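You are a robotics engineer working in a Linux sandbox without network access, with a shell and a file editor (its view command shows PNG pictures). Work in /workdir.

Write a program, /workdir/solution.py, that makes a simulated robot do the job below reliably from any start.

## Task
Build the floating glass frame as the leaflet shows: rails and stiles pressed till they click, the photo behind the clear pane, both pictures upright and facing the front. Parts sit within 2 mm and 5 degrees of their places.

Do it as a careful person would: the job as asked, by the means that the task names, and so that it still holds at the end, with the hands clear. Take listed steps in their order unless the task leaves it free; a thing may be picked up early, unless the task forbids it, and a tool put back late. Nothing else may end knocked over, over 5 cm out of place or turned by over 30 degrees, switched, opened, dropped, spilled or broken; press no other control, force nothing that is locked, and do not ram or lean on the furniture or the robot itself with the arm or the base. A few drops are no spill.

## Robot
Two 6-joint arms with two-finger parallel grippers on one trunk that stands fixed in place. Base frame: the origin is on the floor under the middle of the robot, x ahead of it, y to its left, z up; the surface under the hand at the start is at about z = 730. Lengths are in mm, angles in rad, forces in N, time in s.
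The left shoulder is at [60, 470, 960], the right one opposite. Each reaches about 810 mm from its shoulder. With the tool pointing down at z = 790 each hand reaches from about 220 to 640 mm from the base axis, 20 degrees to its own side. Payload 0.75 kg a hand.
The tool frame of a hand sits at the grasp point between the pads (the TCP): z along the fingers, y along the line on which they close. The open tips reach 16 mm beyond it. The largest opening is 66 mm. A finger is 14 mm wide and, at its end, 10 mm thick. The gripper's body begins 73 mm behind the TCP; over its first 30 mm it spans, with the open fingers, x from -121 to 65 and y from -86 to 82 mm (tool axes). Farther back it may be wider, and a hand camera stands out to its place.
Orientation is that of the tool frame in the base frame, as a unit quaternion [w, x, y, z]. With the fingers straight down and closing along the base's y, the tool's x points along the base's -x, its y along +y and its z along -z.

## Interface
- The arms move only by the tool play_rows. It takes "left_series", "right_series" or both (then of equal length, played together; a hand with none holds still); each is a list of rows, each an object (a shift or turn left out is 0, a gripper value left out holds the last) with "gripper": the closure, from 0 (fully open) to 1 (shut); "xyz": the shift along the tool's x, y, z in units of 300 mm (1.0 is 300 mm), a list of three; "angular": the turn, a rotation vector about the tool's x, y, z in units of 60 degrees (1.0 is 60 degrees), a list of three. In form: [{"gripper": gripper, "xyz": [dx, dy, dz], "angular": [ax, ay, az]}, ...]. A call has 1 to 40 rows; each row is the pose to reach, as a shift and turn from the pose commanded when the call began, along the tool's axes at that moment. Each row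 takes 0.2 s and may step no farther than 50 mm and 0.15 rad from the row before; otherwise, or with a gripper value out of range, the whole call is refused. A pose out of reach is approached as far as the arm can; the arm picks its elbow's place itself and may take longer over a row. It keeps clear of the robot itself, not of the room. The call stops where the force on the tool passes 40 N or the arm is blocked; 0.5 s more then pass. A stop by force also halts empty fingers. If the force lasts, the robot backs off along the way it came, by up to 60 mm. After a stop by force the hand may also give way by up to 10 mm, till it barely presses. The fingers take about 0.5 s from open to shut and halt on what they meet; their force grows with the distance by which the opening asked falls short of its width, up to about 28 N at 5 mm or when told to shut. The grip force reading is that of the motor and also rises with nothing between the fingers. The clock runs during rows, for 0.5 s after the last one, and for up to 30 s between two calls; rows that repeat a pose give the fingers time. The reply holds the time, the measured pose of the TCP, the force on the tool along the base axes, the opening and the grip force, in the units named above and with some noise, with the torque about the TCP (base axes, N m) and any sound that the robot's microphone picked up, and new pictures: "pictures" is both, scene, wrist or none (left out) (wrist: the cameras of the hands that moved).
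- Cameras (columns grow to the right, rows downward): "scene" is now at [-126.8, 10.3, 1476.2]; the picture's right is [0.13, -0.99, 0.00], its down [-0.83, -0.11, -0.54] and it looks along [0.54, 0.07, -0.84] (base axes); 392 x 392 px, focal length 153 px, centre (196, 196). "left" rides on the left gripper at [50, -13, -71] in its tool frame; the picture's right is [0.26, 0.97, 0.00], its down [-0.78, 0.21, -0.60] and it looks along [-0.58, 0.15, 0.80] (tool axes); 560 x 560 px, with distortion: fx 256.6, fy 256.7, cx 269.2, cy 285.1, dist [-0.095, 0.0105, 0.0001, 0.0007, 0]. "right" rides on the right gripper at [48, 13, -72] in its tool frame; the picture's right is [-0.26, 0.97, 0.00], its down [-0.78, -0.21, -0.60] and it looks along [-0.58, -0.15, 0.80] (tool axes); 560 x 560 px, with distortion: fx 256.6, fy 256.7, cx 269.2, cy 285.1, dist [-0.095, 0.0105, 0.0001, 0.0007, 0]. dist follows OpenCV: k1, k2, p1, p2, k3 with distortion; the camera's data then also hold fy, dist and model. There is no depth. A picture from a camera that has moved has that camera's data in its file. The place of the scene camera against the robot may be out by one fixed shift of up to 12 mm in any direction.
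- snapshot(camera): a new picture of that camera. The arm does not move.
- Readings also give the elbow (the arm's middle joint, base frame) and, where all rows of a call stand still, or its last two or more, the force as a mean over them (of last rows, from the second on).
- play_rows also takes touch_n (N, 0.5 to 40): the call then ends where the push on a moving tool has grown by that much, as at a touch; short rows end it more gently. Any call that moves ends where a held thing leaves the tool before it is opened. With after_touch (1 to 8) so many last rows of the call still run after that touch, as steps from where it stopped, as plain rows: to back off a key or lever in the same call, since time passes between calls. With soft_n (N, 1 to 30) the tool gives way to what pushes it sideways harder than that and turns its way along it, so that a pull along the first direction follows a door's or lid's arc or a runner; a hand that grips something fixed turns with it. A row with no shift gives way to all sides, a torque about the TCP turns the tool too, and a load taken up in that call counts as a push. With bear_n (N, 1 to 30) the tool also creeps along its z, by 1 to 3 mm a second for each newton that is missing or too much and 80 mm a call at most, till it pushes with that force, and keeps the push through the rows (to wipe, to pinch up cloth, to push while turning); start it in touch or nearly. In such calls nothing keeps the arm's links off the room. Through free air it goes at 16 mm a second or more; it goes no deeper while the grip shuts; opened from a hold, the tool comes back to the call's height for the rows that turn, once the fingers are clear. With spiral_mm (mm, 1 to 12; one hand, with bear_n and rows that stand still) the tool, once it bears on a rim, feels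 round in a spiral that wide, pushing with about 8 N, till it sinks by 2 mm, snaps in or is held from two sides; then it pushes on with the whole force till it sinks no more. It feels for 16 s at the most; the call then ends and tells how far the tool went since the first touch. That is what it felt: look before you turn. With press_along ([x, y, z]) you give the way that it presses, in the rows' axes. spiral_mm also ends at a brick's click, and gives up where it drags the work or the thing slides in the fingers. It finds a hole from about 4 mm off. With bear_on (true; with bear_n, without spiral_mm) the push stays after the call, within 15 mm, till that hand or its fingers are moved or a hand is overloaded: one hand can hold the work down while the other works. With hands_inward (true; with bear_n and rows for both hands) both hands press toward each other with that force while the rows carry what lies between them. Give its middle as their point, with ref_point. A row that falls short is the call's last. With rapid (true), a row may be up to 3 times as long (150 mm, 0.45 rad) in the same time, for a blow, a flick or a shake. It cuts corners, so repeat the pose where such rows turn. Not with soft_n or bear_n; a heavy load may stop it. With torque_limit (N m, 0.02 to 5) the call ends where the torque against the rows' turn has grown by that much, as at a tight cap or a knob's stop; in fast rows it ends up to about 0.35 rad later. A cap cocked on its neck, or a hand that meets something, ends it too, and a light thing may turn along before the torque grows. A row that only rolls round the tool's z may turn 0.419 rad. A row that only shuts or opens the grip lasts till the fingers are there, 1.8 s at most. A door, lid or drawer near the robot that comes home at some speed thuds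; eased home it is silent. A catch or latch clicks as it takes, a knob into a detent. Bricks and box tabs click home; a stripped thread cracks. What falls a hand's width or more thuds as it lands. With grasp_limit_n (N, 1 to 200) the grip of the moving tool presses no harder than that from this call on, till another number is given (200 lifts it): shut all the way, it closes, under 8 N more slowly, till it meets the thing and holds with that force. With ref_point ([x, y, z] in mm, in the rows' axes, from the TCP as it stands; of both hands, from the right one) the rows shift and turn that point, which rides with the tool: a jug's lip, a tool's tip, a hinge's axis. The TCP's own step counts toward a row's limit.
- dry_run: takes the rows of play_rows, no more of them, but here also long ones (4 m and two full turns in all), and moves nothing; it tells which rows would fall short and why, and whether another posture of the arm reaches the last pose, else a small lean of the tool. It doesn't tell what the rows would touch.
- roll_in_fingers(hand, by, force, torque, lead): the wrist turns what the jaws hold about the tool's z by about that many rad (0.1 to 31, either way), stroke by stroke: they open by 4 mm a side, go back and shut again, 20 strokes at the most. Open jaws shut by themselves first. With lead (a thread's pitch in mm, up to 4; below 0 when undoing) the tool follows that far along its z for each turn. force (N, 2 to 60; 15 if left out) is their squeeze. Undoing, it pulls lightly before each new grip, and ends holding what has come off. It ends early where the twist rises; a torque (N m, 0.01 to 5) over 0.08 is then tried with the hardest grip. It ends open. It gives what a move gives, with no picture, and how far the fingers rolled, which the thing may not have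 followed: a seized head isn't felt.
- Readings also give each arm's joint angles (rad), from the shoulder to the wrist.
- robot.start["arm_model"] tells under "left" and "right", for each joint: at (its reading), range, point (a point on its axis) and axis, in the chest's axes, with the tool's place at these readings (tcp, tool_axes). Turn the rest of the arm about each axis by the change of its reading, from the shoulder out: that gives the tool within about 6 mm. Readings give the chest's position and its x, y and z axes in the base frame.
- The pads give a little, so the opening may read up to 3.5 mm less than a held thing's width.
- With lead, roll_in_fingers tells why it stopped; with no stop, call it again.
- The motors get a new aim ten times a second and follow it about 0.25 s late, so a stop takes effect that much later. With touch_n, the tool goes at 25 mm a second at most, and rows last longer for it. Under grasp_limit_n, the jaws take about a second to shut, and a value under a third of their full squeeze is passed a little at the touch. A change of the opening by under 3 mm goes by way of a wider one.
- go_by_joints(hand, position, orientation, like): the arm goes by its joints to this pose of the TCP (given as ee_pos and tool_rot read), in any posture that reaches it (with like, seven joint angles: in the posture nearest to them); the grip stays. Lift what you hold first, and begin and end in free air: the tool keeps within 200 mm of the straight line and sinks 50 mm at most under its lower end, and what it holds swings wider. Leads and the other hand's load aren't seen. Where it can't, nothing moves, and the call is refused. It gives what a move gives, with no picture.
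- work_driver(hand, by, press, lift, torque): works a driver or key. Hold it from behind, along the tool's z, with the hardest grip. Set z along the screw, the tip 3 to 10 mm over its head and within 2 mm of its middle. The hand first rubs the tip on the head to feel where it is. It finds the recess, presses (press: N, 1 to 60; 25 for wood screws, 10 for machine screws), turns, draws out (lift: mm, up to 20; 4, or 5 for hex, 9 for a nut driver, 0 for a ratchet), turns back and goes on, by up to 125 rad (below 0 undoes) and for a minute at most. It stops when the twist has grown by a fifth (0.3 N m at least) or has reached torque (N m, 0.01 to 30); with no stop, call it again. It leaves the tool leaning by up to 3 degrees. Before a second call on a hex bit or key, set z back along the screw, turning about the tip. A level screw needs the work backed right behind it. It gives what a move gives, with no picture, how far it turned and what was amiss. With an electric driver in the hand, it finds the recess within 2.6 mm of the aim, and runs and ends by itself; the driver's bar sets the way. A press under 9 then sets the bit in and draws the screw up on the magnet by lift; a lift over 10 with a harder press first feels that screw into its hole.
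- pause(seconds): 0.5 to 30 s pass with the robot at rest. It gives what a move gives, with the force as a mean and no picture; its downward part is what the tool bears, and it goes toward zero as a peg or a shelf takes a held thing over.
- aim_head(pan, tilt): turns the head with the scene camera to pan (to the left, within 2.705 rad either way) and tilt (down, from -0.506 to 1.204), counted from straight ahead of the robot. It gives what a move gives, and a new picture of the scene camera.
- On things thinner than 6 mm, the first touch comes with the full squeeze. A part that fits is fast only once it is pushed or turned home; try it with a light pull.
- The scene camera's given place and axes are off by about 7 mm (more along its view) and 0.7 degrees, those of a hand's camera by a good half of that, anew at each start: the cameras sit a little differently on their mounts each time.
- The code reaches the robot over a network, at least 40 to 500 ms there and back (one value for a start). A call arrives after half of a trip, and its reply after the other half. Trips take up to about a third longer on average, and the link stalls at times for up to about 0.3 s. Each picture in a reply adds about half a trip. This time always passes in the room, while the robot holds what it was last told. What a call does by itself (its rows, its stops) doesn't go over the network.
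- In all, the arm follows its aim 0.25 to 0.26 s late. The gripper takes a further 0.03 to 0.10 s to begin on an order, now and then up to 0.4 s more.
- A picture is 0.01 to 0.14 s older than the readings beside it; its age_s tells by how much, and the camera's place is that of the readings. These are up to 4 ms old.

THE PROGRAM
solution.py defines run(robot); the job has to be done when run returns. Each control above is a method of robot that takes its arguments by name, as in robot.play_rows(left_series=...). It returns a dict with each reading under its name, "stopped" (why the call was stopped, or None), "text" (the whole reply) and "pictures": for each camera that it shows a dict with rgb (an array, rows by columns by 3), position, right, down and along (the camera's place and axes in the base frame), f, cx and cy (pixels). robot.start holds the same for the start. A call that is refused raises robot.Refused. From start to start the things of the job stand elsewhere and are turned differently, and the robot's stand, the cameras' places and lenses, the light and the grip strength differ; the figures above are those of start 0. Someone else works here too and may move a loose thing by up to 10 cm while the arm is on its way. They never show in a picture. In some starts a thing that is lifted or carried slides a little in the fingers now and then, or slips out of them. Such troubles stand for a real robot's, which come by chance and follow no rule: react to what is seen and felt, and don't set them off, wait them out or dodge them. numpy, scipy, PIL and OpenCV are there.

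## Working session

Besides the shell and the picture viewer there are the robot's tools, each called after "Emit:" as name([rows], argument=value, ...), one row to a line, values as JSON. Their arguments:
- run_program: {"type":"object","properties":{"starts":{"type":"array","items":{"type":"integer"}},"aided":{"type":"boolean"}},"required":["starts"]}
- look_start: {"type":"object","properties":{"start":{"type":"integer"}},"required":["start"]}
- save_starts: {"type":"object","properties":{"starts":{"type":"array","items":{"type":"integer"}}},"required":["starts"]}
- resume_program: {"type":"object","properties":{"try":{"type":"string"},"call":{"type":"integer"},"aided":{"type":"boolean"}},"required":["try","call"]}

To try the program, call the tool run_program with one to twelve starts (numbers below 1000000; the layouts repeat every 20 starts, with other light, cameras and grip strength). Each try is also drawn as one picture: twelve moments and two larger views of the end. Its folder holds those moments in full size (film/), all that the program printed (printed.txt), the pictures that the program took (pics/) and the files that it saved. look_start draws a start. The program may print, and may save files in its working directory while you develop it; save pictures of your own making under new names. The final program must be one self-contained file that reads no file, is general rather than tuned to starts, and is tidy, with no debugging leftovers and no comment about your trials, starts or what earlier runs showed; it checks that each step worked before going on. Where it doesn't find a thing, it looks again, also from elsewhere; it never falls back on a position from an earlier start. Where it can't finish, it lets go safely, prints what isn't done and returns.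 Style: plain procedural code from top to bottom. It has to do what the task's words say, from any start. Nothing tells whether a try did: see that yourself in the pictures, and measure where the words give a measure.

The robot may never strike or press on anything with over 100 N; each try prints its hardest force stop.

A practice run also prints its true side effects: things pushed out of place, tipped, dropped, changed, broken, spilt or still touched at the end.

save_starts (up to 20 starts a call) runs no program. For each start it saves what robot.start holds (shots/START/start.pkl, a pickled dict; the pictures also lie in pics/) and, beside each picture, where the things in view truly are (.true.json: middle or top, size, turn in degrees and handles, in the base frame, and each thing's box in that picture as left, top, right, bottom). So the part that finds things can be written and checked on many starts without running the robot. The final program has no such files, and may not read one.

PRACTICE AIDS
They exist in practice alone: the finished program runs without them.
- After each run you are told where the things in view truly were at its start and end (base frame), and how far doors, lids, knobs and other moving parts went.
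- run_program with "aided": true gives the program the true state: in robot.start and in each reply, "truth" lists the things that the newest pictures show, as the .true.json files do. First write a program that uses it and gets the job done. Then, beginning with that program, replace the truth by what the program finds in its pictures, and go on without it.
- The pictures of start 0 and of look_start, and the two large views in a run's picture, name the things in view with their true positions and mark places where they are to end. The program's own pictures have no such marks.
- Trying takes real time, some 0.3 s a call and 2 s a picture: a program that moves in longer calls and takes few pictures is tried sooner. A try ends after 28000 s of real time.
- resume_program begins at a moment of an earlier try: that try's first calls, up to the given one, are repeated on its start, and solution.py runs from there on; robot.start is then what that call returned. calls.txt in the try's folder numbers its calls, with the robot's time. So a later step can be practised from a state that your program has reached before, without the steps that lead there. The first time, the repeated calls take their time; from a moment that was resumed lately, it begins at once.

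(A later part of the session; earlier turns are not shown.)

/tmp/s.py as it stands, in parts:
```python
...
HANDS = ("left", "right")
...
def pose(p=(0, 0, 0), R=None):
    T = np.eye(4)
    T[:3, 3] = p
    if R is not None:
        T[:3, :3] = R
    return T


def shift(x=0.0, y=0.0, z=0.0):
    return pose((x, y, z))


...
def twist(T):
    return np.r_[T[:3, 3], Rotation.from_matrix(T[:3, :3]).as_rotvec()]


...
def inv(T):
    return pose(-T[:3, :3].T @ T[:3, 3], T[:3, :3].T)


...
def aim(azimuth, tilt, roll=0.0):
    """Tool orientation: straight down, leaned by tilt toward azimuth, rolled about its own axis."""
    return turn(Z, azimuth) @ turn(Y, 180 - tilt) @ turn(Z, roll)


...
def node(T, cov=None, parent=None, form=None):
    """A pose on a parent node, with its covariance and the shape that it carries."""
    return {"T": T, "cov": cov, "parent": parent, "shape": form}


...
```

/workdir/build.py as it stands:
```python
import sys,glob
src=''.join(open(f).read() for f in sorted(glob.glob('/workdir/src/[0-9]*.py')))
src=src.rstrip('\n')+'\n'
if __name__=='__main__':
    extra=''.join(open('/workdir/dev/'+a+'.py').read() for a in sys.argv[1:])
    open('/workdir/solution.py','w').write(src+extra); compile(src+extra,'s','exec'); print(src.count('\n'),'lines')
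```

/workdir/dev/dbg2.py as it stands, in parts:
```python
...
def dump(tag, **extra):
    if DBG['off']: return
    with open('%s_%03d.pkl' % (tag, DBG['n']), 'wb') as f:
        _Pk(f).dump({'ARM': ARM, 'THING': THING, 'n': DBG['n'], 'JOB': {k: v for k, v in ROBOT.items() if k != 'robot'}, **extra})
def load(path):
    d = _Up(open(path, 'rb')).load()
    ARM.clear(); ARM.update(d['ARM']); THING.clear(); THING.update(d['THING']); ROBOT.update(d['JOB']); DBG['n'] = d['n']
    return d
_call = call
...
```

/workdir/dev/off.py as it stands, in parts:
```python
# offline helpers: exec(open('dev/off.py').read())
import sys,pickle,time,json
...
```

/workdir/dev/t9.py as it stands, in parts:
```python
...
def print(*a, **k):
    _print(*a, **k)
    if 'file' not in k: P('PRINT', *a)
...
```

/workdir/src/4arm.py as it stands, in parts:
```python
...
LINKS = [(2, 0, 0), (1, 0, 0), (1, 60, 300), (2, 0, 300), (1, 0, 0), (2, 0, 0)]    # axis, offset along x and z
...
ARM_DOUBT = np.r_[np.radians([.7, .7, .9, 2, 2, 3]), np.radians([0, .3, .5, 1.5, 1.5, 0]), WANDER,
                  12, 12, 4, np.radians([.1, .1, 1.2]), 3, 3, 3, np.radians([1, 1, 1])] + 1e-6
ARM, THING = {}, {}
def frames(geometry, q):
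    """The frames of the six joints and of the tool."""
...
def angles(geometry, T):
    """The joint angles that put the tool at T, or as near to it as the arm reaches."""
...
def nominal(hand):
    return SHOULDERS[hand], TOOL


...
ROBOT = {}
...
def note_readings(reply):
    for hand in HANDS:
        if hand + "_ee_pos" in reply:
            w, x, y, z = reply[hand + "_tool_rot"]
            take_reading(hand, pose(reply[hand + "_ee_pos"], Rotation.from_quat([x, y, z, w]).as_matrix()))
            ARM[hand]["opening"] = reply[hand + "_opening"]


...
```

```bash
cd /workdir; tail -qn1 runs/017*/log.txt; W=190 ./lg 017_start14 22 100 'miss|innov|moved'
```

```text
[353 607s] END real 1255 s, cpu 184 s
[260 539s] END real 987 s, cpu 173 s
[895 1239s] END real 2600 s, cpu 345 s
[1116 1707s] END real 3463 s, cpu 504 s
[1256 1959s] END real 3821 s, cpu 535 s
[22 104s] l 40 at [345.28 -25.06 899.27] F [0.4, -1.4, -3.1] op 27.1 
[23 108s] l 16 at [362.1 -43.55 802.54] F [-1.0, -0.1, 0.5] op 27.1 
[24 108s] LOOK ['left'] ['bottom rail'] 0.9s plinth 126/131 bottom 145/148 second 36/37
[25 111s] l 7 at [358.74 -39.65 765.57] F [-2.8, 3.2, 0.7] op 27.1 
[26 113s] l 5 at [361.26 -41.08 762.04] F [-0.4, 1.0, 1.1] op 27.1 
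[27 114s] l 1 at [362.39 -42.71 762.9] F [1.6, -2.9, 1.7] op 45.1 
[28 116s] l 7 at [362.73 -25.55 789.42] F [0.5, -2.7, -2.4] op 45.1 
[29 116s] LOOK ['left'] ['bottom rail'] 0.7s plinth 107/107 bottom 150/152
[29 116s] PLAN bottom rail right cost 0.4 pad [0. 0. 17.] dir [0. -0.26 -0.97] camx [0. -0.97 0.26] stop None 1.5s
[30 120s] r 1 at [430.43 -357.16 955.05] F [-0.7, 0.6, 0.5] op 46.0 
[31 126s] l 26 at [312.75 430.36 1095.62] F [2.9, -0.3, 2.4] op 45.1 
[32 135s] r 40 at [364.75 -115.11 798.55] F [-2.9, -3.9, 0.7] op 46.0 
[33 135s] LOOK ['right'] ['bottom rail'] 0.9s plinth 107/107 bottom 194/195 first 119/119 second 69/77
[34 138s] r 3 at [366.63 -106.36 787.41] F [2.1, 1.7, 0.8] op 46.0 
[35 139s] r 3 at [364.32 -109.52 785.38] F [3.6, 2.5, -1.0] op 46.0 
[36 141s] r 6 at [362.82 -102.19 766.43] F [-1.0, -0.3, 0.5] op 46.0 
[37 141s] LOOK ['right'] ['bottom rail'] 0.3s plinth 69/69 bottom 158/158 second 68/68
[38 143s] r 3 at [364.08 -101.26 766.15] F [-0.3, -0.3, 0.6] op 46.0 
[39 144s] r 3 at [365.32 -101.58 764.01] F [-1.5, -0.1, 0.8] op 46.0 
[40 146s] r 1 at [365.01 -101.27 764.14] F [0.6, 1.4, 1.6] op 27.2 
[41 148s] r 8 at [364.88 -105.27 793.35] F [-1.4, -1.1, -2.0] op 27.2 
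[42 148s] LOOK ['right'] ['bottom rail'] 0.6s plinth 128/128 bottom 166/179 first 60/60 second 44/44
[42 148s] CHECKPOINT held bottom rail
[43 152s] r 10 at [441.66 -60.37 814.03] F [-5.6, -5.3, -0.3] op 27.2 
[44 153s] l 1 at [311.16 431.36 1094.61] F [0.0, 0.1, -0.8] op 65.8 
[45 164s] l 22 at [427.22 50.13 920.42] F [-1.6, 1.6, 0.5] op 65.8 
[47 164s] LOOK ['left', 'right'] ['bottom rail'] 1.2s plinth 308/396 board 18/28 backdr 0/7 bottom 288/299 first 66/91 second 145/158
[47 164s] REL bottom rail [3.28 1.26 35.16 -0.57 -0.79 -0.29] sd [0.19 0.05 0.1 0.14 0.47 0.05] plinth [467.13 -54.37 758.96]
[48 168s] r 6 at [441.24 -60.2 793.35] F [3.1, 3.1, -2.0] op 27.2 
[50 168s] LOOK ['left', 'right'] ['bottom rail'] 0.8s plinth 284/386 board 21/29 backdr 0/4 bottom 305/313 second 93/93
[50 168s] REL bottom rail [2.46 1.86 14.5 1.78 -2.81 -0.23] sd [0.15 0.05 0.09 0.13 0.35 0.05] plinth [467.17 -54.44 758.97]
[51 170s] r 3 at [441.73 -59.82 792.59] F [4.3, 4.1, -1.7] op 27.2 
[53 170s] LOOK ['left', 'right'] ['bottom rail'] 0.4s plinth 285/384 board 16/28 backdr 0/4 bottom 307/318 second 84/86
[53 170s] REL bottom rail [2.94 2.1 13.96 1.56 -3.55 0.26] sd [0.14 0.05 0.09 0.12 0.32 0.05] plinth [467.16 -54.43 758.98]
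[54 173s] r 3 at [438.56 -62.01 791.14] F [-3.2, -2.3, 0.1] op 27.2 
[56 173s] LOOK ['left', 'right'] ['bottom rail'] 0.4s plinth 271/379 board 18/28 bottom 316/326 second 82/82
[56 173s] REL bottom rail [-0.26 -0.34 12.34 1.16 -2.88 0.05] sd [0.13 0.05 0.09 0.12 0.31 0.05] plinth [467.21 -54.48 758.97]
[57 176s] r 3 at [440.82 -60.61 790.15] F [-4.5, -5.2, -0.6] op 27.2 
[59 176s] LOOK ['left', 'right'] ['bottom rail'] 0.4s plinth 282/381 board 19/28 bottom 299/309 second 80/80
[59 176s] REL bottom rail [2.12 0.99 11.59 1.54 -2.88 0.11] sd [0.14 0.05 0.08 0.12 0.33 0.05] plinth [467.2 -54.46 758.99]
[60 178s] r 5 at [442.78 -61.86 786.05] F [0.0, 1.7, 4.3] op 27.2 
[61 181s] r 10 at [442.12 -61.93 784.92] F [3.4, 3.7, 11.9] op 27.2 
[63 181s] LOOK ['left', 'right'] ['bottom rail'] 0.9s plinth 270/366 board 21/27 bottom 313/325 second 52/52
[63 181s] REL bottom rail [3.28 -0.44 6.38 0.13 -3.05 -0.13] sd [0.19 0.05 0.09 0.13 0.47 0.05] plinth [467.35 -54.37 758.98]
[64 186s] r 10 at [438.24 -62.52 781.86] F [1.3, 2.2, 7.9] op 27.2 
[66 186s] LOOK ['left', 'right'] ['bottom rail'] 1.0s plinth 278/369 board 18/27 backdr 1/1 bottom 306/320 second 30/30
[66 186s] REL bottom rail [0.08 -0.51 3.52 -2.13 -3.41 0.06] sd [0.22 0.05 0.09 0.14 0.54 0.05] plinth [466.87 -55.04 758.98]
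[67 190s] r 9 at [442.31 -65.04 785.04] F [-6.2, -8.3, 13.3] op 27.3 
[69 190s] LOOK ['left', 'right'] ['bottom rail'] 0.8s plinth 275/373 board 15/26 bottom 294/305 second 59/64
[69 190s] REL bottom rail [2.91 -1.55 7.07 0.13 0.27 -0.53] sd [0.19 0.05 0.08 0.14 0.47 0.05] plinth [466.46 -55.37 758.97]
[70 194s] r 6 at [443.03 -63.72 782.4] F [-1.8, -1.2, 15.4] op 27.3 
[72 194s] LOOK ['left', 'right'] ['bottom rail'] 0.8s plinth 278/371 board 18/27 bottom 316/332 second 61/61
[72 194s] REL bottom rail [4.26 -0.29 6.69 0.14 -1.49 -0.38] sd [0.12 0.05 0.08 0.13 0.3 0.05] plinth [466.46 -55.53 758.99]
[73 197s] r 6 at [443.01 -64.09 782.24] F [-2.7, -3.2, 18.7] op 27.3 
[75 197s] LOOK ['left', 'right'] ['bottom rail'] 0.8s plinth 278/368 board 19/25 bottom 331/348 second 60/60
[75 197s] REL bottom rail [3.56 -0.6 6.91 0.09 -0.61 0.07] sd [0.11 0.05 0.08 0.13 0.27 0.04] plinth [466.51 -55.68 758.98]
[76 201s] r 6 at [443.1 -64.58 779.05] F [-0.7, -1.6, 19.2] op 27.4 
[78 201s] LOOK ['left', 'right'] ['bottom rail'] 0.9s plinth 261/359 board 13/18 bottom 299/327 second 59/61
[78 201s] REL bottom rail [3.63 -3.41 3.93 -0.52 -1.4 0.05] sd [0.14 0.07 0.09 0.15 0.35 0.04] plinth [466.53 -55.61 759.05]
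[79 205s] r 6 at [443.52 -65.01 777.71] F [-6.0, -5.7, 27.6] op 27.3 
[81 205s] LOOK ['left', 'right'] ['bottom rail'] 1.0s plinth 261/359 board 12/17 bottom 303/330 first 6/6 second 60/63
[81 205s] REL bottom rail [3.3 -3.66 4.16 -0.55 0.02 0.27] sd [0.13 0.07 0.09 0.15 0.33 0.04] plinth [466.59 -55.69 759.05]
[82 208s] r 3 at [445.27 -64.22 778.47] F [1.7, 2.6, 2.0] op 27.3 
[83 210s] r 5 at [447.03 -64.8 784.88] F [3.3, 2.6, -3.3] op 27.2 
[85 210s] LOOK ['left', 'right'] ['bottom rail'] 0.8s plinth 277/365 board 18/27 bottom 279/296 first 25/30 second 90/96
[85 210s] REL bottom rail [7.26 -3.06 11.69 -0.24 1.48 -0.41] sd [0.1 0.08 0.09 0.13 0.26 0.05] plinth [466.34 -55.78 759.19]
[86 213s] r 6 at [440.59 -65.61 791.49] F [5.2, 2.8, -2.5] op 27.2 
[88 213s] LOOK ['left', 'right'] ['bottom rail'] 0.6s plinth 289/384 board 22/27 backdr 3/7 bottom 283/301 first 13/13 second 87/92
[88 213s] REL bottom rail [1.8 -3.93 18.4 -1.49 -2.96 0.11] sd [0.13 0.07 0.09 0.13 0.32 0.05] plinth [466.34 -55.68 759.2]
[89 216s] r 4 at [439.93 -62.65 789.1] F [-1.1, -0.4, -0.2] op 27.2 
[91 216s] LOOK ['left', 'right'] ['bottom rail'] 0.5s plinth 274/364 board 20/27 backdr 1/5 bottom 300/316 second 58/59
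[91 216s] REL bottom rail [0.8 -0.98 15.9 -1.28 -3.16 0.05] sd [0.14 0.07 0.09 0.13 0.34 0.05] plinth [466.32 -55.71 759.21]
[92 219s] r 3 at [442.41 -65.14 786.69] F [-1.0, -0.5, 1.0] op 27.2 
[94 219s] LOOK ['left', 'right'] ['bottom rail'] 0.5s plinth 289/379 board 17/27 backdr 1/3 bottom 301/315 second 55/55
[94 219s] REL bottom rail [3.65 -4.43 12.75 -1.5 -3.1 -0.4] sd [0.14 0.07 0.08 0.13 0.35 0.05] plinth [466.31 -55.7 759.23]
[95 221s] r 3 at [440.63 -64.98 784.57] F [-2.9, -3.1, 0.7] op 27.2 
[97 221s] LOOK ['left', 'right'] ['bottom rail'] 0.6s plinth 284/373 board 22/27 backdr 0/4 bottom 283/298 second 48/48
[97 221s] REL bottom rail [1.83 -4.11 10.66 -1.8 -2.97 -0.11] sd [0.15 0.07 0.08 0.13 0.35 0.05] plinth [466.32 -55.64 759.24]
[98 225s] r 5 at [440.63 -63.93 778.94] F [1.7, 1.2, 5.0] op 27.2 
[99 227s] r 10 at [439.5 -61.52 778.67] F [-0.8, -5.3, 7.8] op 27.2 
```

```bash
cd /workdir
cat > dev/c9.py <<'E'
import re,sys,glob,numpy as np
np.set_printoptions(precision=2,suppress=True,linewidth=200)
for f in sorted(glob.glob('runs/%s*/log.txt'%sys.argv[1])):
    L=open(f).read().splitlines(); data={'l':[],'r':[]}; last={}
    for i,l in enumerate(L):
        m=re.match(r'\[(\d+) \d+s\]\s+([lr]) (\d+) ',l)
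        if not m: continue
        h,n=m[2],int(m[3])
        if i+1<len(L) and ' miss ' in L[i+1]:
            v=[np.array(x.split(),float) for x in re.findall(r'\[([-\d\. ]+)\]',L[i+1])[-4:]]
            if h in last and n<=4: data[h].append(np.r_[v[0],v[2],v[3],last[h]])
            last[h]=v[3]
        elif n>1: last.pop(h,None)
    for h,d in data.items():
        if len(d)<10: continue
        d=np.array(d); dq=d[:,3:9]; ds=d[:,9:15]-d[:,15:21]
        k=(dq*ds).sum(0)/((ds*ds).sum(0)+1e-9)
        print(f[5:-8],h,len(d),'miss rms',np.sqrt((d[:,:3]**2).mean(0)),'dq',np.sqrt((dq**2).mean(0)),'k',k,'res',np.sqrt(((dq-k*ds)**2).mean(0)))
E
python dev/c9.py 017; ls dev; cat runs/017_start14/calls.txt | sed -n 48,52p
```

```text
017_start1 l 38 miss rms [1.03 1.06 2.8 ] dq [0.07 0.25 0.29 0.68 0.25 0.62] k [-0.01 -0.14  0.03 -0.28  0.03 -0.09] res [0.07 0.2  0.29 0.64 0.25 0.61]
017_start10 l 16 miss rms [0.78 0.74 1.57] dq [0.1  0.19 0.29 0.27 0.26 0.32] k [-0.04 -0.06 -0.13  0.07 -0.03  0.04] res [0.08 0.18 0.28 0.26 0.26 0.32]
017_start10 r 10 miss rms [1.53 0.89 1.15] dq [0.13 0.12 0.18 0.3  0.18 0.44] k [-0.01 -0.03 -0.09  0.11  0.02  0.16] res [0.13 0.11 0.13 0.27 0.18 0.35]
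017_start14 r 105 miss rms [0.94 1.19 2.64] dq [0.08 0.26 0.23 0.24 0.31 0.27] k [ 0.02 -0.14 -0.01  0.07  0.01  0.06] res [0.08 0.2  0.23 0.22 0.31 0.26]
017_start3 l 57 miss rms [0.79 0.84 2.48] dq [0.1  0.24 0.31 0.25 0.29 0.29] k [-0.01 -0.1   0.04  0.05  0.04  0.05] res [0.1  0.22 0.3  0.24 0.28 0.28]
017_start3 r 34 miss rms [0.8  0.86 4.46] dq [0.1  0.55 1.27 0.24 0.83 0.32] k [-0.03  0.02  0.09  0.02  0.13  0.1 ] res [0.09 0.55 1.27 0.24 0.82 0.29]
017_start8 l 155 miss rms [0.63 0.85 2.47] dq [0.07 0.26 0.23 0.19 0.22 0.25] k [-0.01 -0.06  0.02  0.04  0.01  0.06] res [0.07 0.25 0.23 0.18 0.22 0.23]
a1.py
a2.py
a3.py
a4.py
a5.py
a6.py
a7.py
b1.py
b2.py
c1.py
c2.py
c3.py
c4.py
c5.py
c6.py
c7.py
c8.py
c9.py
dbg.py
dbg2.py
dims.py
ed.py
fing.py
geo.py
kin.py
lib0.py
models.py
mounts.pkl
off.py
shapes.py
sheet.py
show.py
t1.py
t10.py
t2.py
t3.py
t4.py
t5.py
t6.py
t7.py
t8.py
t9.py
vis.py
48 167.5 s play_rows
49 167.7 s snapshot
50 168.1 s snapshot
51 170.4 s play_rows
52 170.6 s snapshot
```

```bash
cd /workdir && wc -l dev/t?.py && cat dev/t6.py dev/t7.py | cut -c1-220; ls runs; sed -n 1,40p runs/009*/log.txt 2>/dev/null | cut -c1-200 | head -5
```

```text
   23 dev/t1.py
   42 dev/t2.py
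   27 dev/t3.py
   33 dev/t4.py
   10 dev/t5.py
   33 dev/t6.py
   28 dev/t7.py
   33 dev/t8.py
   17 dev/t9.py
  246 total
@guarded
def run(robot):
    get_bearings(robot)
    for n in list(THING):
        if n in STILES+RAILS: del THING[n]
    Pl=where(THING['plinth'])
    goals={'left':Pl@shift(-26,90,110)@aim(-90,30),'right':Pl@shift(-26,-130,110)@aim(0,60)}
    for h in HANDS:
        q=posture(h,goals[h]); P(h,np.degrees(q)); travel(h,q)
    C={h:ARM[h]['command'].copy() for h in HANDS}   # belief of the command
    W={h:lead(h,ARM[h]['read'],np.ones(6))-lead(h,ARM[h]['read'],np.zeros(6)) for h in HANDS}
    P('W',np.degrees(W['left']),np.degrees(W['right']))
    rng=np.random.default_rng(1); log=[]
    def seq(amps,delta):
        a={}
        for h in HANDS:
            T0=frames(nominal(h),C[h])[-1]; C[h]=C[h]+delta[h]
            st=[twist(inv(T0)@frames(nominal(h),C[h]+A*W[h])[-1]) for A in amps]
            a[h+'_series']=[{"xyz": (d[:3] / 300).tolist(), "angular": (d[3:] / (np.pi / 3)).tolist()} for d in st]
        r=_call('play_rows',**a); log.append((list(amps),{h:(C[h].copy(),ARM[h]['read'].copy(),r[h+'_joint angles']) for h in HANDS},r['t']))
        if r['stopped']: P(r['stopped'])
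    alt=lambda a:[x*(-1)**k for k,x in enumerate(a)]
    S={'D1':alt(np.linspace(2,.2,10))+[0],'D2':list(np.repeat(alt(np.linspace(1.5,.5,8)),2))+[0],
       'D3':alt(np.linspace(1.8,.6,20))+[0],'U':[-1.25,-2.5,-2.5,-1.5,-.3,.5,1,1,1,0],'D4':alt(np.linspace(1.4,.8,6))+[0]}
    for name,amps in S.items():
        E={h:[] for h in HANDS}; Q={h:[] for h in HANDS}
        for k in range(7):
            seq(amps,{h:np.radians(rng.normal(0,1,6)*[.1,.15,.15,.3,.3,.3]) for h in HANDS})
            for h in HANDS:
                Q[h].append(np.degrees(ARM[h]['read']-C[h])); E[h].append(frames(nominal(h),ARM[h]['read'])[-1][:3,3]-frames(nominal(h),C[h])[-1][:3,3])
        b={h:ARM[h]['read'].copy() for h in HANDS}; _call('pause',seconds=2)
        for h in HANDS: P(name,h[0],'mean',np.mean(Q[h][1:],0),'sd',np.std(Q[h][1:],0),'xyz sd',np.std(E[h][1:],0),'creep',np.degrees(ARM[h]['read']-b[h]))
    pickle.dump(log,open('servo.pkl','wb'))
@guarded
def run(robot):
    at=resume(robot)
    if at is None:
        get_bearings(robot)
        checkpoint('found')
    name='bottom rail'
    if at in (None,'found'):
        hand=fetch(name); checkpoint('held')
    hand=[h for h in HANDS if held(h)][0]
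    if at!='lined':
        goal=line_up(hand,name); look(HANDS,[name]); P('REL',rel(name)); checkpoint('lined')
    goal=min(goals(name),key=lambda g:apart(g,where(THING[name]))[1])
    def see():
        loosen(name,1,1.5); look(HANDS,[name]); P('REL',tw(where(THING[name])@inv(goal))[3:],where(THING[name])[:3,3]-goal[:3,3])
    c=goal[:3,3]; lean=pose(c)@turn(Y,3)@turn(X,-1.5)@pose(-c)@goal   # low corner at +x +y
    for z in (7,5): glide(hand,tool_for(name,shift(-1.2,-2,8+z)@lean),4); see()
    T=tool_for(name,shift(-1.2,-2,8)@lean); spot=THING[name]['T'][:3,3]
    bear(hand,[(shift(z=z)@T,[0,0,-f]) for z,f in [(3,0),(1.5,0),(0,0),(0,2),(0,4),(0,4)]],spot); see()
    T=tool_for(name,shift(0,0,6)@lean)
    for k in range(2):
        bear(hand,[(T,[2,2,-5])]*12,spot,1); see()
    T=tool_for(name,shift(0,0,1)@goal)
    bear(hand,[(T,[1,1,-6])]*12,spot,1); see()
    for f in (10,15,22,30):
        r=bear(hand,[(T,[0,0,-f+4]),(T,[0,0,-f]),(T,[0,0,-f]),(T,[0,0,-f])],spot); see()
    ease_off(hand)
    let_go(hand,name,THING['plinth']); see(); checkpoint('rail in')
002_start1
003_start0
004_start0
005_start0
006_start0
007_start0
007_start2
007_start4
007_start8
008_start0
008_start8
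009_start3
009_start8
010_start3
010_start8
011_start0
011_start10
012_start10
012_start8
013_start10
013_start3
013_start8
014_start3
015_start10
016_start8
017_start1
017_start10
017_start14
017_start3
017_start8
[2 14s]     l 14  at [345.7 252.  932.9] F [1.0, -2.1, -0.6] op 65.8   
[2 14s]         miss [-1.75 -1.49 -4.78] [0.23 0.76 0.05] dq [-0.15  0.74 -0.01 -0.39  0.   -0.06] side [ 1 -1  1  1 -1  1]
[3 14s] LOOK ['left'] () 1.3s plinth 325/350 board 53/56 photo  458/504 clear  201/207 backdr 31/46
[3 14s]       innov l [ 1.74 14.91 -4.22 -4.48  3.51  1.21] sd [0.36 0.77 0.69 0.15 0.12 0.13]
[3 14s]        board moved [ 1.8  -3.49  0.17 -0.01 -0.   -0.95] at [-50.1   -1.5  -19.82  -0.01   0.     0.07] sd [0.58 0.68 0.28 0.05 0.05 0.15]
```

```bash
cd /workdir && cat > dev/t11.py <<'E'
@guarded
def run(robot):
    ROBOT.update(robot=robot, clicks=0)
    for hand in HANDS:
        ARM[hand] = {"errors": np.zeros(30), "doubt": np.diag(ARM_DOUBT ** 2), "tool": node(np.eye(4)), "side": np.zeros(6)}
    note_readings(robot.start)
    C={h:angles(nominal(h),pose(frames(nominal(h),ARM[h]['read'])[-1][:3,3]+[0,0,0])@aim(0,0)) for h in HANDS}
    log=[]
    def go(tag,rows):
        a={}
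        for h in HANDS:
            T0=frames(nominal(h),C[h])[-1]
            st=[twist(inv(T0)@frames(nominal(h),q)[-1]) for q in rows[h]]; C[h]=rows[h][-1].copy()
            a[h+'_series']=[{"xyz": (d[:3] / 300).tolist(), "angular": (d[3:] / (np.pi / 3)).tolist()} for d in st]
        r=_call('play_rows',**a)
        log.append(dict(tag=tag,t=r['t'],**{h:dict(rows=np.array(rows[h]),read=ARM[h]['read'].copy(),ja=r[h+'_joint angles'],F=r[h+'_contact_force'],M=r[h+'_torque']) for h in HANDS}))
        if r['stopped']: print(r['stopped'])
    def rel_(tag,ds): go(tag,{h:[C[h]+np.radians(d) for d in ds] for h in HANDS})
    G={'left':angles(nominal('left'),shift(400,140,960)@aim(-90,20)),'right':angles(nominal('right'),shift(420,-130,1010)@aim(90,35))}
    go('go',{h:list(np.linspace(C[h],G[h],30)[1:]) for h in HANDS})
    u=np.array([.5,1,.6,.6,.6,.6])
    rel_('pre',[u*x for x in np.linspace(0,-2,6)])
    for k in range(28): rel_('up',[u*.125])
    for k in range(4): rel_('rest',[u*0]*3)
    for k in range(28): rel_('down',[-u*.125])
    for k in range(4): rel_('rest',[u*0]*3)
    for k in range(7): rel_('up4',[u*x for x in (.15,.3,.45,.6,.6)])
    for k in range(7): rel_('down4',[-u*x for x in (.15,.3,.45,.6,.6)])
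    for k in range(7): rel_('up1',[u*.6])
    for k in range(7): rel_('down1',[-u*.6])
    pickle.dump(log,open('servo.pkl','wb'))
E
python build.py dbg2 t11
```

```text
1460 lines
```

Emit:
run_program(starts=[14,3,8])

```text
start 14: the program ran to its end; ended at 110 s after 94 calls; force stops 0; side effects: none; picture: runs/018_start14/film.png
truly, at the start (base frame, mm): sunset photo pane middle [443.0, 190.0, 816.0], turned -90.0 degrees; clear cover pane middle [518.0, 250.0, 816.0], turned -90.0 degrees; backdrop picture middle [538.0, -305.0, 850.0], turned -90.0 degrees; mortised bottom rail middle [375.0, 187.0, 751.0], turned -107.0 degrees; grooved stile middle [368.0, -232.0, 753.0], turned -88.0 degrees; grooved stile middle [360.0, -286.0, 753.0], turned -93.0 degrees; nailed top rail middle [423.0, -371.0, 747.0], turned -157.0 degrees; floating frame parts board middle [425.0, -50.0, 745.0], turned -90.0 degrees; weighted plinth middle [475.0, -50.0, 749.0], turned -90.0 degrees; round foot middle [520.0, -545.0, 739.0], turned -90.0 degrees; tapered stem middle [610.0, -545.0, 741.0], turned -90.0 degrees
truly, at the end (base frame, mm): sunset photo pane middle [443.0, 190.0, 816.0], turned -90.0 degrees; clear cover pane middle [518.0, 250.0, 816.0], turned -90.0 degrees; backdrop picture middle [538.0, -305.0, 850.0], turned -90.0 degrees; mortised bottom rail middle [375.0, 187.0, 751.0], turned -107.0 degrees; grooved stile middle [368.0, -232.0, 753.0], turned -88.0 degrees; grooved stile middle [360.0, -286.0, 753.0], turned -93.0 degrees; nailed top rail middle [423.0, -371.0, 747.0], turned -157.0 degrees; weighted plinth middle [475.0, -50.0, 749.0], turned -90.0 degrees; floating frame parts board middle [425.0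, -50.0, 745.0], turned -90.0 degrees; floating glass frame leaflet middle [767.0, -73.0, 863.0], turned -91.0 degrees

start 3: the program ran to its end; ended at 103 s after 94 calls; force stops 0; side effects: none; picture: runs/018_start3/film.png
truly, at the start (base frame, mm): sunset photo pane middle [443.0, 290.0, 816.0], turned -90.0 degrees; clear cover pane middle [518.0, 350.0, 816.0], turned -90.0 degrees; backdrop picture middle [538.0, -205.0, 850.0], turned -90.0 degrees; mortised bottom rail middle [335.0, 301.0, 751.0], turned 73.0 degrees; grooved stile middle [368.0, -132.0, 753.0], turned -88.0 degrees; grooved stile middle [360.0, -186.0, 753.0], turned -93.0 degrees; nailed top rail middle [346.0, -259.0, 747.0], turned -177.0 degrees; floating frame parts board middle [425.0, 50.0, 745.0], turned -90.0 degrees; weighted plinth middle [475.0, 50.0, 749.0], turned -90.0 degrees; round foot middle [520.0, -445.0, 739.0], turned -90.0 degrees; floating glass frame leaflet middle [750.0, 6.0, 863.0], turned -80.0 degrees
truly, at the end (base frame, mm): sunset photo pane middle [443.0, 290.0, 816.0], turned -90.0 degrees; clear cover pane middle [518.0, 350.0, 816.0], turned -90.0 degrees; backdrop picture middle [538.0, -205.0, 850.0], turned -90.0 degrees; mortised bottom rail middle [335.0, 301.0, 751.0], turned 73.0 degrees; grooved stile middle [368.0, -132.0, 753.0], turned -88.0 degrees; grooved stile middle [360.0, -186.0, 753.0], turned -93.0 degrees; nailed top rail middle [346.0, -259.0, 747.0], turned -177.0 degrees; weighted plinth middle [475.0, 50.0, 749.0], turned -90.0 degrees; floating frame parts board middle [425.0, 50.0, 745.0], turned -90.0 degrees; floating glass frame leaflet middle [750.0, 6.0, 863.0], turned -80.0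 degrees; round foot middle [520.0, -445.0, 739.0], turned -90.0 degrees

start 8: the program ran to its end; ended at 112 s after 94 calls; force stops 0; side effects: none; picture: runs/018_start8/film.png
truly, at the start (base frame, mm): sunset photo pane middle [443.0, 390.0, 816.0], turned -90.0 degrees; clear cover pane middle [518.0, 450.0, 816.0], turned -90.0 degrees; backdrop picture middle [538.0, -105.0, 850.0], turned -90.0 degrees; mortised bottom rail middle [317.0, 408.0, 751.0], turned 146.0 degrees; grooved stile middle [368.0, -32.0, 753.0], turned -88.0 degrees; grooved stile middle [360.0, -86.0, 753.0], turned -93.0 degrees; nailed top rail middle [365.0, -170.0, 747.0], turned -2.0 degrees; floating frame parts board middle [425.0, 150.0, 745.0], turned -90.0 degrees; weighted plinth middle [475.0, 150.0, 749.0], turned -90.0 degrees; round foot middle [520.0, -345.0, 739.0], turned -90.0 degrees
truly, at the end (base frame, mm): sunset photo pane middle [443.0, 390.0, 816.0], turned -90.0 degrees; clear cover pane middle [518.0, 450.0, 816.0], turned -90.0 degrees; backdrop picture middle [538.0, -105.0, 850.0], turned -90.0 degrees; mortised bottom rail middle [317.0, 408.0, 751.0], turned 146.0 degrees; grooved stile middle [368.0, -32.0, 753.0], turned -88.0 degrees; grooved stile middle [360.0, -86.0, 753.0], turned -93.0 degrees; nailed top rail middle [365.0, -170.0, 747.0], turned -2.0 degrees; weighted plinth middle [475.0, 150.0, 749.0], turned -90.0 degrees; floating frame parts board middle [425.0, 150.0, 745.0], turned -90.0 degrees; round foot middle [520.0, -345.0, 739.0], turned -90.0 degrees; tapered stem middle [610.0, -345.0, 741.0], turned -90.0 degrees; floating glass frame leaflet middle [764.0, 240.0, 863.0], turned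 -100.0 degrees; finial collar middle [520.0, -425.0, 735.0], turned -90.0 degrees; candle cup middle [610.0, -425.0, 747.0], turned -90.0 degrees; spool spindle middle [700.0, -345.0, 745.0], turned -90.0 degrees
```

```bash
cd /workdir; cat > dev/plot.py <<'E'
import numpy as np, cv2
def panel(series,w=420,h=170,title=''):
    im=np.full((h,w,3),255,np.uint8); allv=np.concatenate([np.asarray(s,float) for s in series]); lo,hi=allv.min(),allv.max()+1e-9
    for s,c in zip(series,[(200,0,0),(0,0,200),(0,140,0),(0,0,0)]):
        p=np.c_[30+np.arange(len(s))*(w-35)/len(s),h-8-(np.asarray(s)-lo)/(hi-lo)*(h-25)].astype(np.int32)
        cv2.polylines(im,[p],False,c,1,cv2.LINE_AA)
        for x in p: cv2.circle(im,tuple(map(int,x)),1,c,-1)
    cv2.putText(im,'%s  %.2f..%.2f'%(title,lo,hi),(2,11),0,.4,(0,0,0),1); cv2.rectangle(im,(0,0),(w-1,h-1),(150,150,150)); return im
E
cat > dev/c10.py <<'E'
import pickle; exec(open('dev/plot.py').read())
L={s:pickle.load(open('runs/018_start%d/servo.pkl'%s,'rb')) for s in (14,3,8)}
rows=[]
for j in range(6):
    rows.append(np.hstack([panel([[np.degrees(e[h]['rows'][-1][j]-e[h]['read'][j]) for e in L[s][1:]] for s in L],w=600,title='%s j%d cmd-read'%(h,j)) for h in ('left','right')]))
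cv2.imwrite('pics/a.png',np.vstack(rows))
E
python dev/c10.py
```

```text
(no output)
```

View /workdir/pics/a.png

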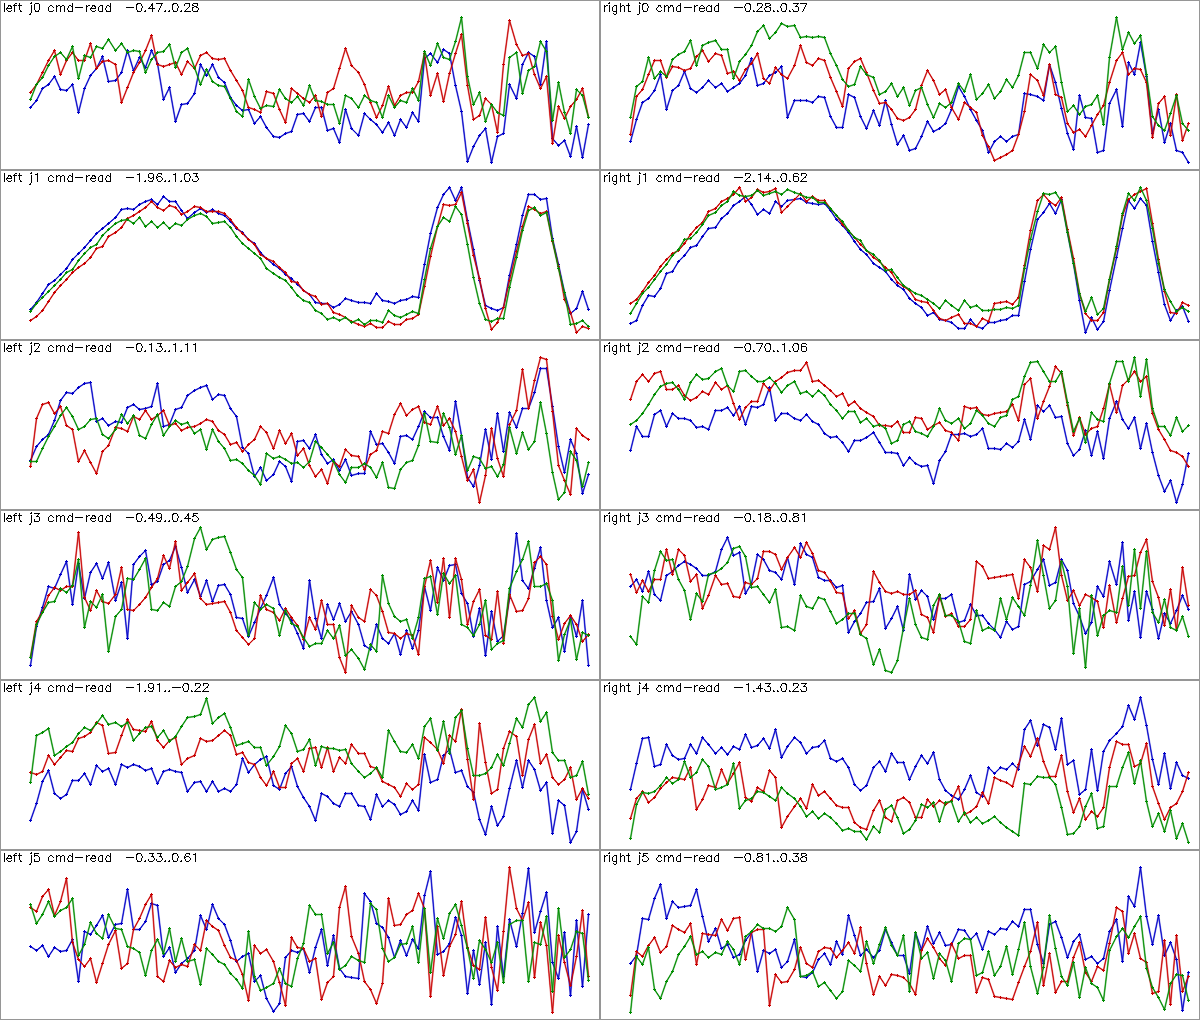

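```bash
cd /workdir && cat > dev/c10.py <<'E'
exec(open('dev/off.py').read()); np.set_printoptions(precision=2,suppress=True,linewidth=200)
L=pickle.load(open('runs/018_start3/servo.pkl','rb')); h='left'
def tau(e):
    J=frames(nominal(h),e['read']); p=J[-1][:3,3]
    return np.array([(np.cross(p-T[:3,3],e['F'])/1000+e['M'])@T[:3,ax] for T,(ax,_,_) in zip(J,LINKS)])
for a,b in list(zip(L[1:],L[2:]))[:40]:
    print(b['tag'],'dread',np.degrees(b[h]['read']-a[h]['read']),'dja',np.degrees(np.subtract(b[h]['ja'],a[h]['ja']))[[0,1,3,4,5,6]],'tau',tau(b[h]),'dxyz',frames(nominal(h),b[h]['read'])[-1][:3,3]-frames(nominal(h),a[h]['read'])[-1][:3,3])
E
cat dev/off.py; python dev/c10.py
```

```text
# offline helpers: exec(open('dev/off.py').read())
import sys,pickle,time,json
sys.path.append('/workdir'); import build
exec(build.src)
np.set_printoptions(precision=2,suppress=True,linewidth=220)
def tw(T):
    d=twist(T); return np.r_[d[:3],np.degrees(d[3:])].round(2)
def sd(n):
    d=np.sqrt(np.diag(n['cov'])); return np.r_[d[:3],np.degrees(d[3:])].round(2)
def montage(ims,path,w=3):
    ims=list(ims); w=min(w,len(ims))
    ims=[cv2.resize(i,ims[0].shape[1::-1]) for i in ims]
    while len(ims)%w: ims.append(np.zeros_like(ims[0]))
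    cv2.imwrite(path,np.vstack([np.hstack(ims[i:i+w]) for i in range(0,len(ims),w)]))
def overlay(view, things, scale=1.5, gamma=0.75, text=''):
    im=np.clip(view['image']-12,0,255)[...,::-1]
    im=(255*(im/255)**gamma).astype(np.uint8)
    im=cv2.resize(im,None,fx=scale,fy=scale,interpolation=cv2.INTER_CUBIC)
    e=visible_edges(view,things)
    if len(e['owner']):
        pl,st=edge_candidates(view,e,3)
        ok=agreement(np.zeros(len(pl)),pl,st,.8).max(1)>.2
        for p,o,s in zip(e['pixels'],ok,e['signed']):
            q=((p+.5)*scale-.5)*16
            cv2.circle(im,(int(q[0]),int(q[1])),12,((0,255,0) if s else (255,255,0)) if o else ((0,0,255) if s else (255,0,255)),-1,cv2.LINE_AA,4)
    if view['image'].shape[0]>=560:
        R=where(view['node'])[:3,:3]; k=int(np.round(np.degrees(np.arctan2(R[2,0],-R[2,1]))/90))%4
        im=np.ascontiguousarray(np.rot90(im,k))
    cv2.putText(im,text,(5,18),0,0.55,(0,255,255),1)
    return im
up dread [ 0.02  0.05 -0.34 -0.16  0.09  0.1 ] dja [ 0.    0.   -0.29  0.17  0.   -0.11] tau [-0.16  0.84  0.04  0.05 -0.31  0.04] dxyz [ 0.8 -1.1  1.7]
up dread [ 0.   -0.01 -0.04  0.01  0.05 -0.02] dja [ 0.   -0.06  0.    0.    0.   -0.11] tau [-0.43  1.22  0.91 -0.05  0.04 -0.03] dxyz [-0.  -0.   0.3]
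up dread [ 0.   -0.05  0.05 -0.03 -0.11  0.03] dja [0. 0. 0. 0. 0. 0.] tau [ 0.47  0.15 -1.26 -0.03 -0.93 -0.01] dxyz [ 0.1 -0.1  0.2]
up dread [ 0.01 -0.06  0.17  0.02  0.17  0.24] dja [ 0.    0.    0.11 -0.06  0.23  0.  ] tau [-0.65  0.38  0.11 -0.24 -0.15 -0.02] dxyz [-1.   0.9 -0.6]
up dread [ 0.19 -0.01  0.02  0.1   0.   -0.01] dja [-0.29  0.    0.    0.    0.   -0.11] tau [ 0.36 -0.31 -1.52 -0.09 -0.97 -0.02] dxyz [ 1.2  1.4 -0.1]
up dread [-0.01 -0.    0.23  0.05 -0.01 -0.07] dja [ 0.    0.    0.29  0.    0.   -0.06] tau [ 0.5  -0.36 -1.73 -0.1  -1.04 -0.05] dxyz [-0.8  0.7 -1.4]
up dread [ 0.02 -0.03  0.12  0.08  0.08  0.49] dja [ 0.    0.    0.11  0.    0.   -0.52] tau [ 0.11 -0.2  -1.14 -0.15 -0.77 -0.03] dxyz [-0.4  0.8 -0.6]
up dread [ 0.1   0.02  0.35 -0.28 -0.07  0.19] dja [0.   0.   0.29 0.   0.   0.  ] tau [-0.22 -0.42 -1.64 -0.36 -0.86 -0.04] dxyz [-0.9  0.8 -1.9]
up dread [ 0.06  0.04 -0.03  0.49  0.05  0.12] dja [-0.11 -0.11  0.11 -0.4   0.   -0.11] tau [ 0.1   0.09 -0.34 -0.06 -0.34 -0.03] dxyz [ 1.1  1.6 -0.7]
up dread [-0.03  0.01  0.18  0.16  0.03  0.02] dja [ 0.    0.    0.17 -0.11  0.    0.  ] tau [ 0.16 -0.09 -0.4  -0.04 -0.27 -0.06] dxyz [-0.6  0.8 -1.3]
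up dread [ 0.19 -0.07  0.18 -0.06 -0.05  0.23] dja [-0.23  0.    0.11  0.11  0.   -0.29] tau [-0.58 -0.04 -0.99 -0.3  -0.63  0.  ] dxyz [ 0.5  1.4 -0.4]
up dread [ 0.03  0.09 -0.12  0.15  0.11 -0.05] dja [ 0.    0.    0.   -0.23  0.    0.  ] tau [ 0.28  0.44 -0.11  0.09 -0.34  0.  ] dxyz [ 0.5  0.4 -0.3]
up dread [ 0.06 -0.08  0.02  0.09  0.4  -0.05] dja [-0.06  0.   -0.11  0.    0.46  0.  ] tau [-0.63  0.69  1.36 -0.05  0.61  0.01] dxyz [-0.8  1.3  0.2]
up dread [ 0.08  0.03 -0.07  0.01  0.06 -0.02] dja [-0.11  0.    0.    0.    0.    0.  ] tau [-0.09  0.08  0.11 -0.01  0.04 -0.  ] dxyz [0.6 0.4 0.1]
up dread [ 0.26  0.01  0.08 -0.1  -0.12  0.32] dja [-0.23  0.11  0.    0.    0.   -0.17] tau [ 0.27 -0.8  -0.58  0.01 -0.13 -0.01] dxyz [ 1.4  1.3 -0.4]
up dread [-0.01 -0.06  0.11  0.35 -0.11  0.04] dja [ 0.   0.   0.  -0.4  0.   0. ] tau [-0.16 -0.26  0.33 -0.06  0.28 -0.01] dxyz [ 0.4  0.9 -0.4]
up dread [-0.01  0.08 -0.05  0.08  0.19 -0.15] dja [0.   0.   0.11 0.   0.   0.06] tau [ 0.59 -0.41 -0.47  0.12 -0.15 -0.01] dxyz [-0.3  0.3 -0.5]
up dread [0.01 0.04 0.1  0.04 0.09 0.01] dja [0.   0.06 0.   0.   0.23 0.  ] tau [-0.22 -0.5   0.22 -0.12  0.33 -0.02] dxyz [-0.5  0.6 -1. ]
up dread [-0.    0.03 -0.    0.03  0.08 -0.02] dja [ 0.    0.    0.   -0.11  0.    0.  ] tau [-0.2  -0.49 -0.29 -0.19 -0.11 -0.04] dxyz [-0.2  0.2 -0.3]
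up dread [-0.01  0.    0.15  0.01 -0.04  0.01] dja [0.   0.   0.23 0.   0.11 0.  ] tau [ 0.07 -0.48 -0.2  -0.02  0.06  0.  ] dxyz [-0.5  0.3 -0.9]
up dread [0.21 0.24 0.04 0.02 0.3  0.61] dja [-0.17  0.23  0.    0.    0.17 -0.57] tau [-0.1  -0.03  0.38 -0.    0.16 -0.  ] dxyz [ 0.2  1.9 -2.4]
up dread [ 0.07  0.2   0.03 -0.07  0.16  0.11] dja [0.   0.29 0.   0.   0.11 0.  ] tau [ 0.19 -0.87 -0.03 -0.03  0.26 -0.08] dxyz [-0.3  0.6 -1.8]
up dread [ 0.05  0.01  0.2   0.16 -0.01 -0.06] dja [-0.17  0.    0.29  0.    0.   -0.23] tau [-0.59 -0.72 -0.61 -0.35 -0.01 -0.04] dxyz [-0.2  1.3 -1.4]
up dread [ 0.05  0.18  0.06 -0.1   0.04  0.12] dja [0.   0.17 0.   0.   0.11 0.  ] tau [ 0.02 -0.42 -0.29 -0.07 -0.05  0.01] dxyz [-0.2  0.3 -1.7]
up dread [0.12 0.26 0.14 0.4  0.38 0.05] dja [-0.11  0.11  0.17 -0.4   0.29 -0.06] tau [-0.42  0.31  1.33 -0.01  0.74  0.01] dxyz [-0.4  2.8 -3.4]
up dread [-0.    0.08  0.05  0.02  0.01  0.09] dja [0.   0.11 0.   0.   0.11 0.  ] tau [-0.06 -0.11  0.32 -0.01  0.29  0.  ] dxyz [-0.2  0.2 -0.9]
up dread [ 0.1   0.01  0.07  0.02  0.04 -0.07] dja [-0.11  0.11  0.11  0.    0.    0.  ] tau [-0.1  -0.83 -0.79 -0.2  -0.09 -0.03] dxyz [ 0.2  0.9 -0.5]
up dread [-0.01  0.16  0.05  0.24 -0.12  0.11] dja [ 0.    0.06  0.   -0.29 -0.11  0.  ] tau [-0.13 -0.86 -0.36 -0.16  0.23 -0.01] dxyz [ 0.5  0.5 -1.7]
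rest dread [-0.01  0.08 -0.04  0.04  0.04 -0.19] dja [0.   0.11 0.   0.   0.   0.  ] tau [-0.08 -0.36 -0.2  -0.14  0.13 -0.04] dxyz [ 0.  -0.  -0.5]
rest dread [ 0.03 -0.    0.02 -0.01 -0.01  0.04] dja [0.   0.   0.11 0.   0.   0.  ] tau [ 0.22 -0.67 -0.34 -0.01  0.12 -0.02] dxyz [ 0.1  0.2 -0.1]
rest dread [ 0.   -0.01  0.07 -0.01 -0.06  0.02] dja [ 0.    0.    0.    0.   -0.11  0.  ] tau [ 0.09 -0.69 -0.36 -0.09  0.15 -0.  ] dxyz [-0.1  0.1 -0.3]
rest dread [-0.    0.04  0.04 -0.   -0.06  0.1 ] dja [0. 0. 0. 0. 0. 0.] tau [-0.34 -0.55 -0.17 -0.21  0.2  -0.01] dxyz [ 0.  -0.  -0.5]
down dread [ 0.    0.01  0.01 -0.   -0.02  0.01] dja [0. 0. 0. 0. 0. 0.] tau [-0.64 -0.02  1.24 -0.09  0.87  0.  ] dxyz [-0.   0.  -0.1]
down dread [-0.01  0.05 -0.09  0.04  0.15 -0.06] dja [0.   0.   0.   0.   0.11 0.  ] tau [-0.47  0.58  1.55  0.02  0.78 -0.02] dxyz [-0.1 -0.   0. ]
down dread [-0.01 -0.02 -0.   -0.03 -0.1   0.01] dja [ 0.    0.11  0.    0.11 -0.11 -0.11] tau [-0.06 -0.7  -0.66 -0.08 -0.06  0.01] dxyz [ 0.2 -0.3  0.2]
down dread [ 0.02 -0.   -0.14 -0.03  0.04  0.09] dja [ 0.    0.   -0.23  0.    0.    0.  ] tau [-0.03  0.48  1.35  0.19  0.66  0.02] dxyz [ 0.5 -0.3  0.8]
down dread [-0.05 -0.01 -0.11 -0.11 -0.04 -0.43] dja [ 0.11  0.   -0.06  0.    0.11  0.52] tau [ 0.09 -0.14  0.84  0.13  0.65 -0.01] dxyz [ 0.1 -1.   0.8]
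down dread [-0.05  0.07 -0.19 -0.35  0.08 -0.02] dja [ 0.    0.   -0.11  0.4   0.   -0.11] tau [ 0.19  0.1   0.08  0.09  0.11 -0.  ] dxyz [-0.3 -1.6  0.8]
down dread [-0.17 -0.04 -0.02  0.01  0.01 -0.1 ] dja [ 0.17  0.    0.    0.   -0.11  0.11] tau [-0.44  0.47  0.95 -0.05  0.57  0.03] dxyz [-0.9 -1.   0.4]
down dread [-0.05 -0.06  0.06 -0.05 -0.24  0.  ] dja [ 0.   -0.11 -0.11  0.11  0.    0.  ] tau [-0.36  0.66  0.7   0.05  0.37  0.03] dxyz [ 0.1 -0.7  0.3]
```

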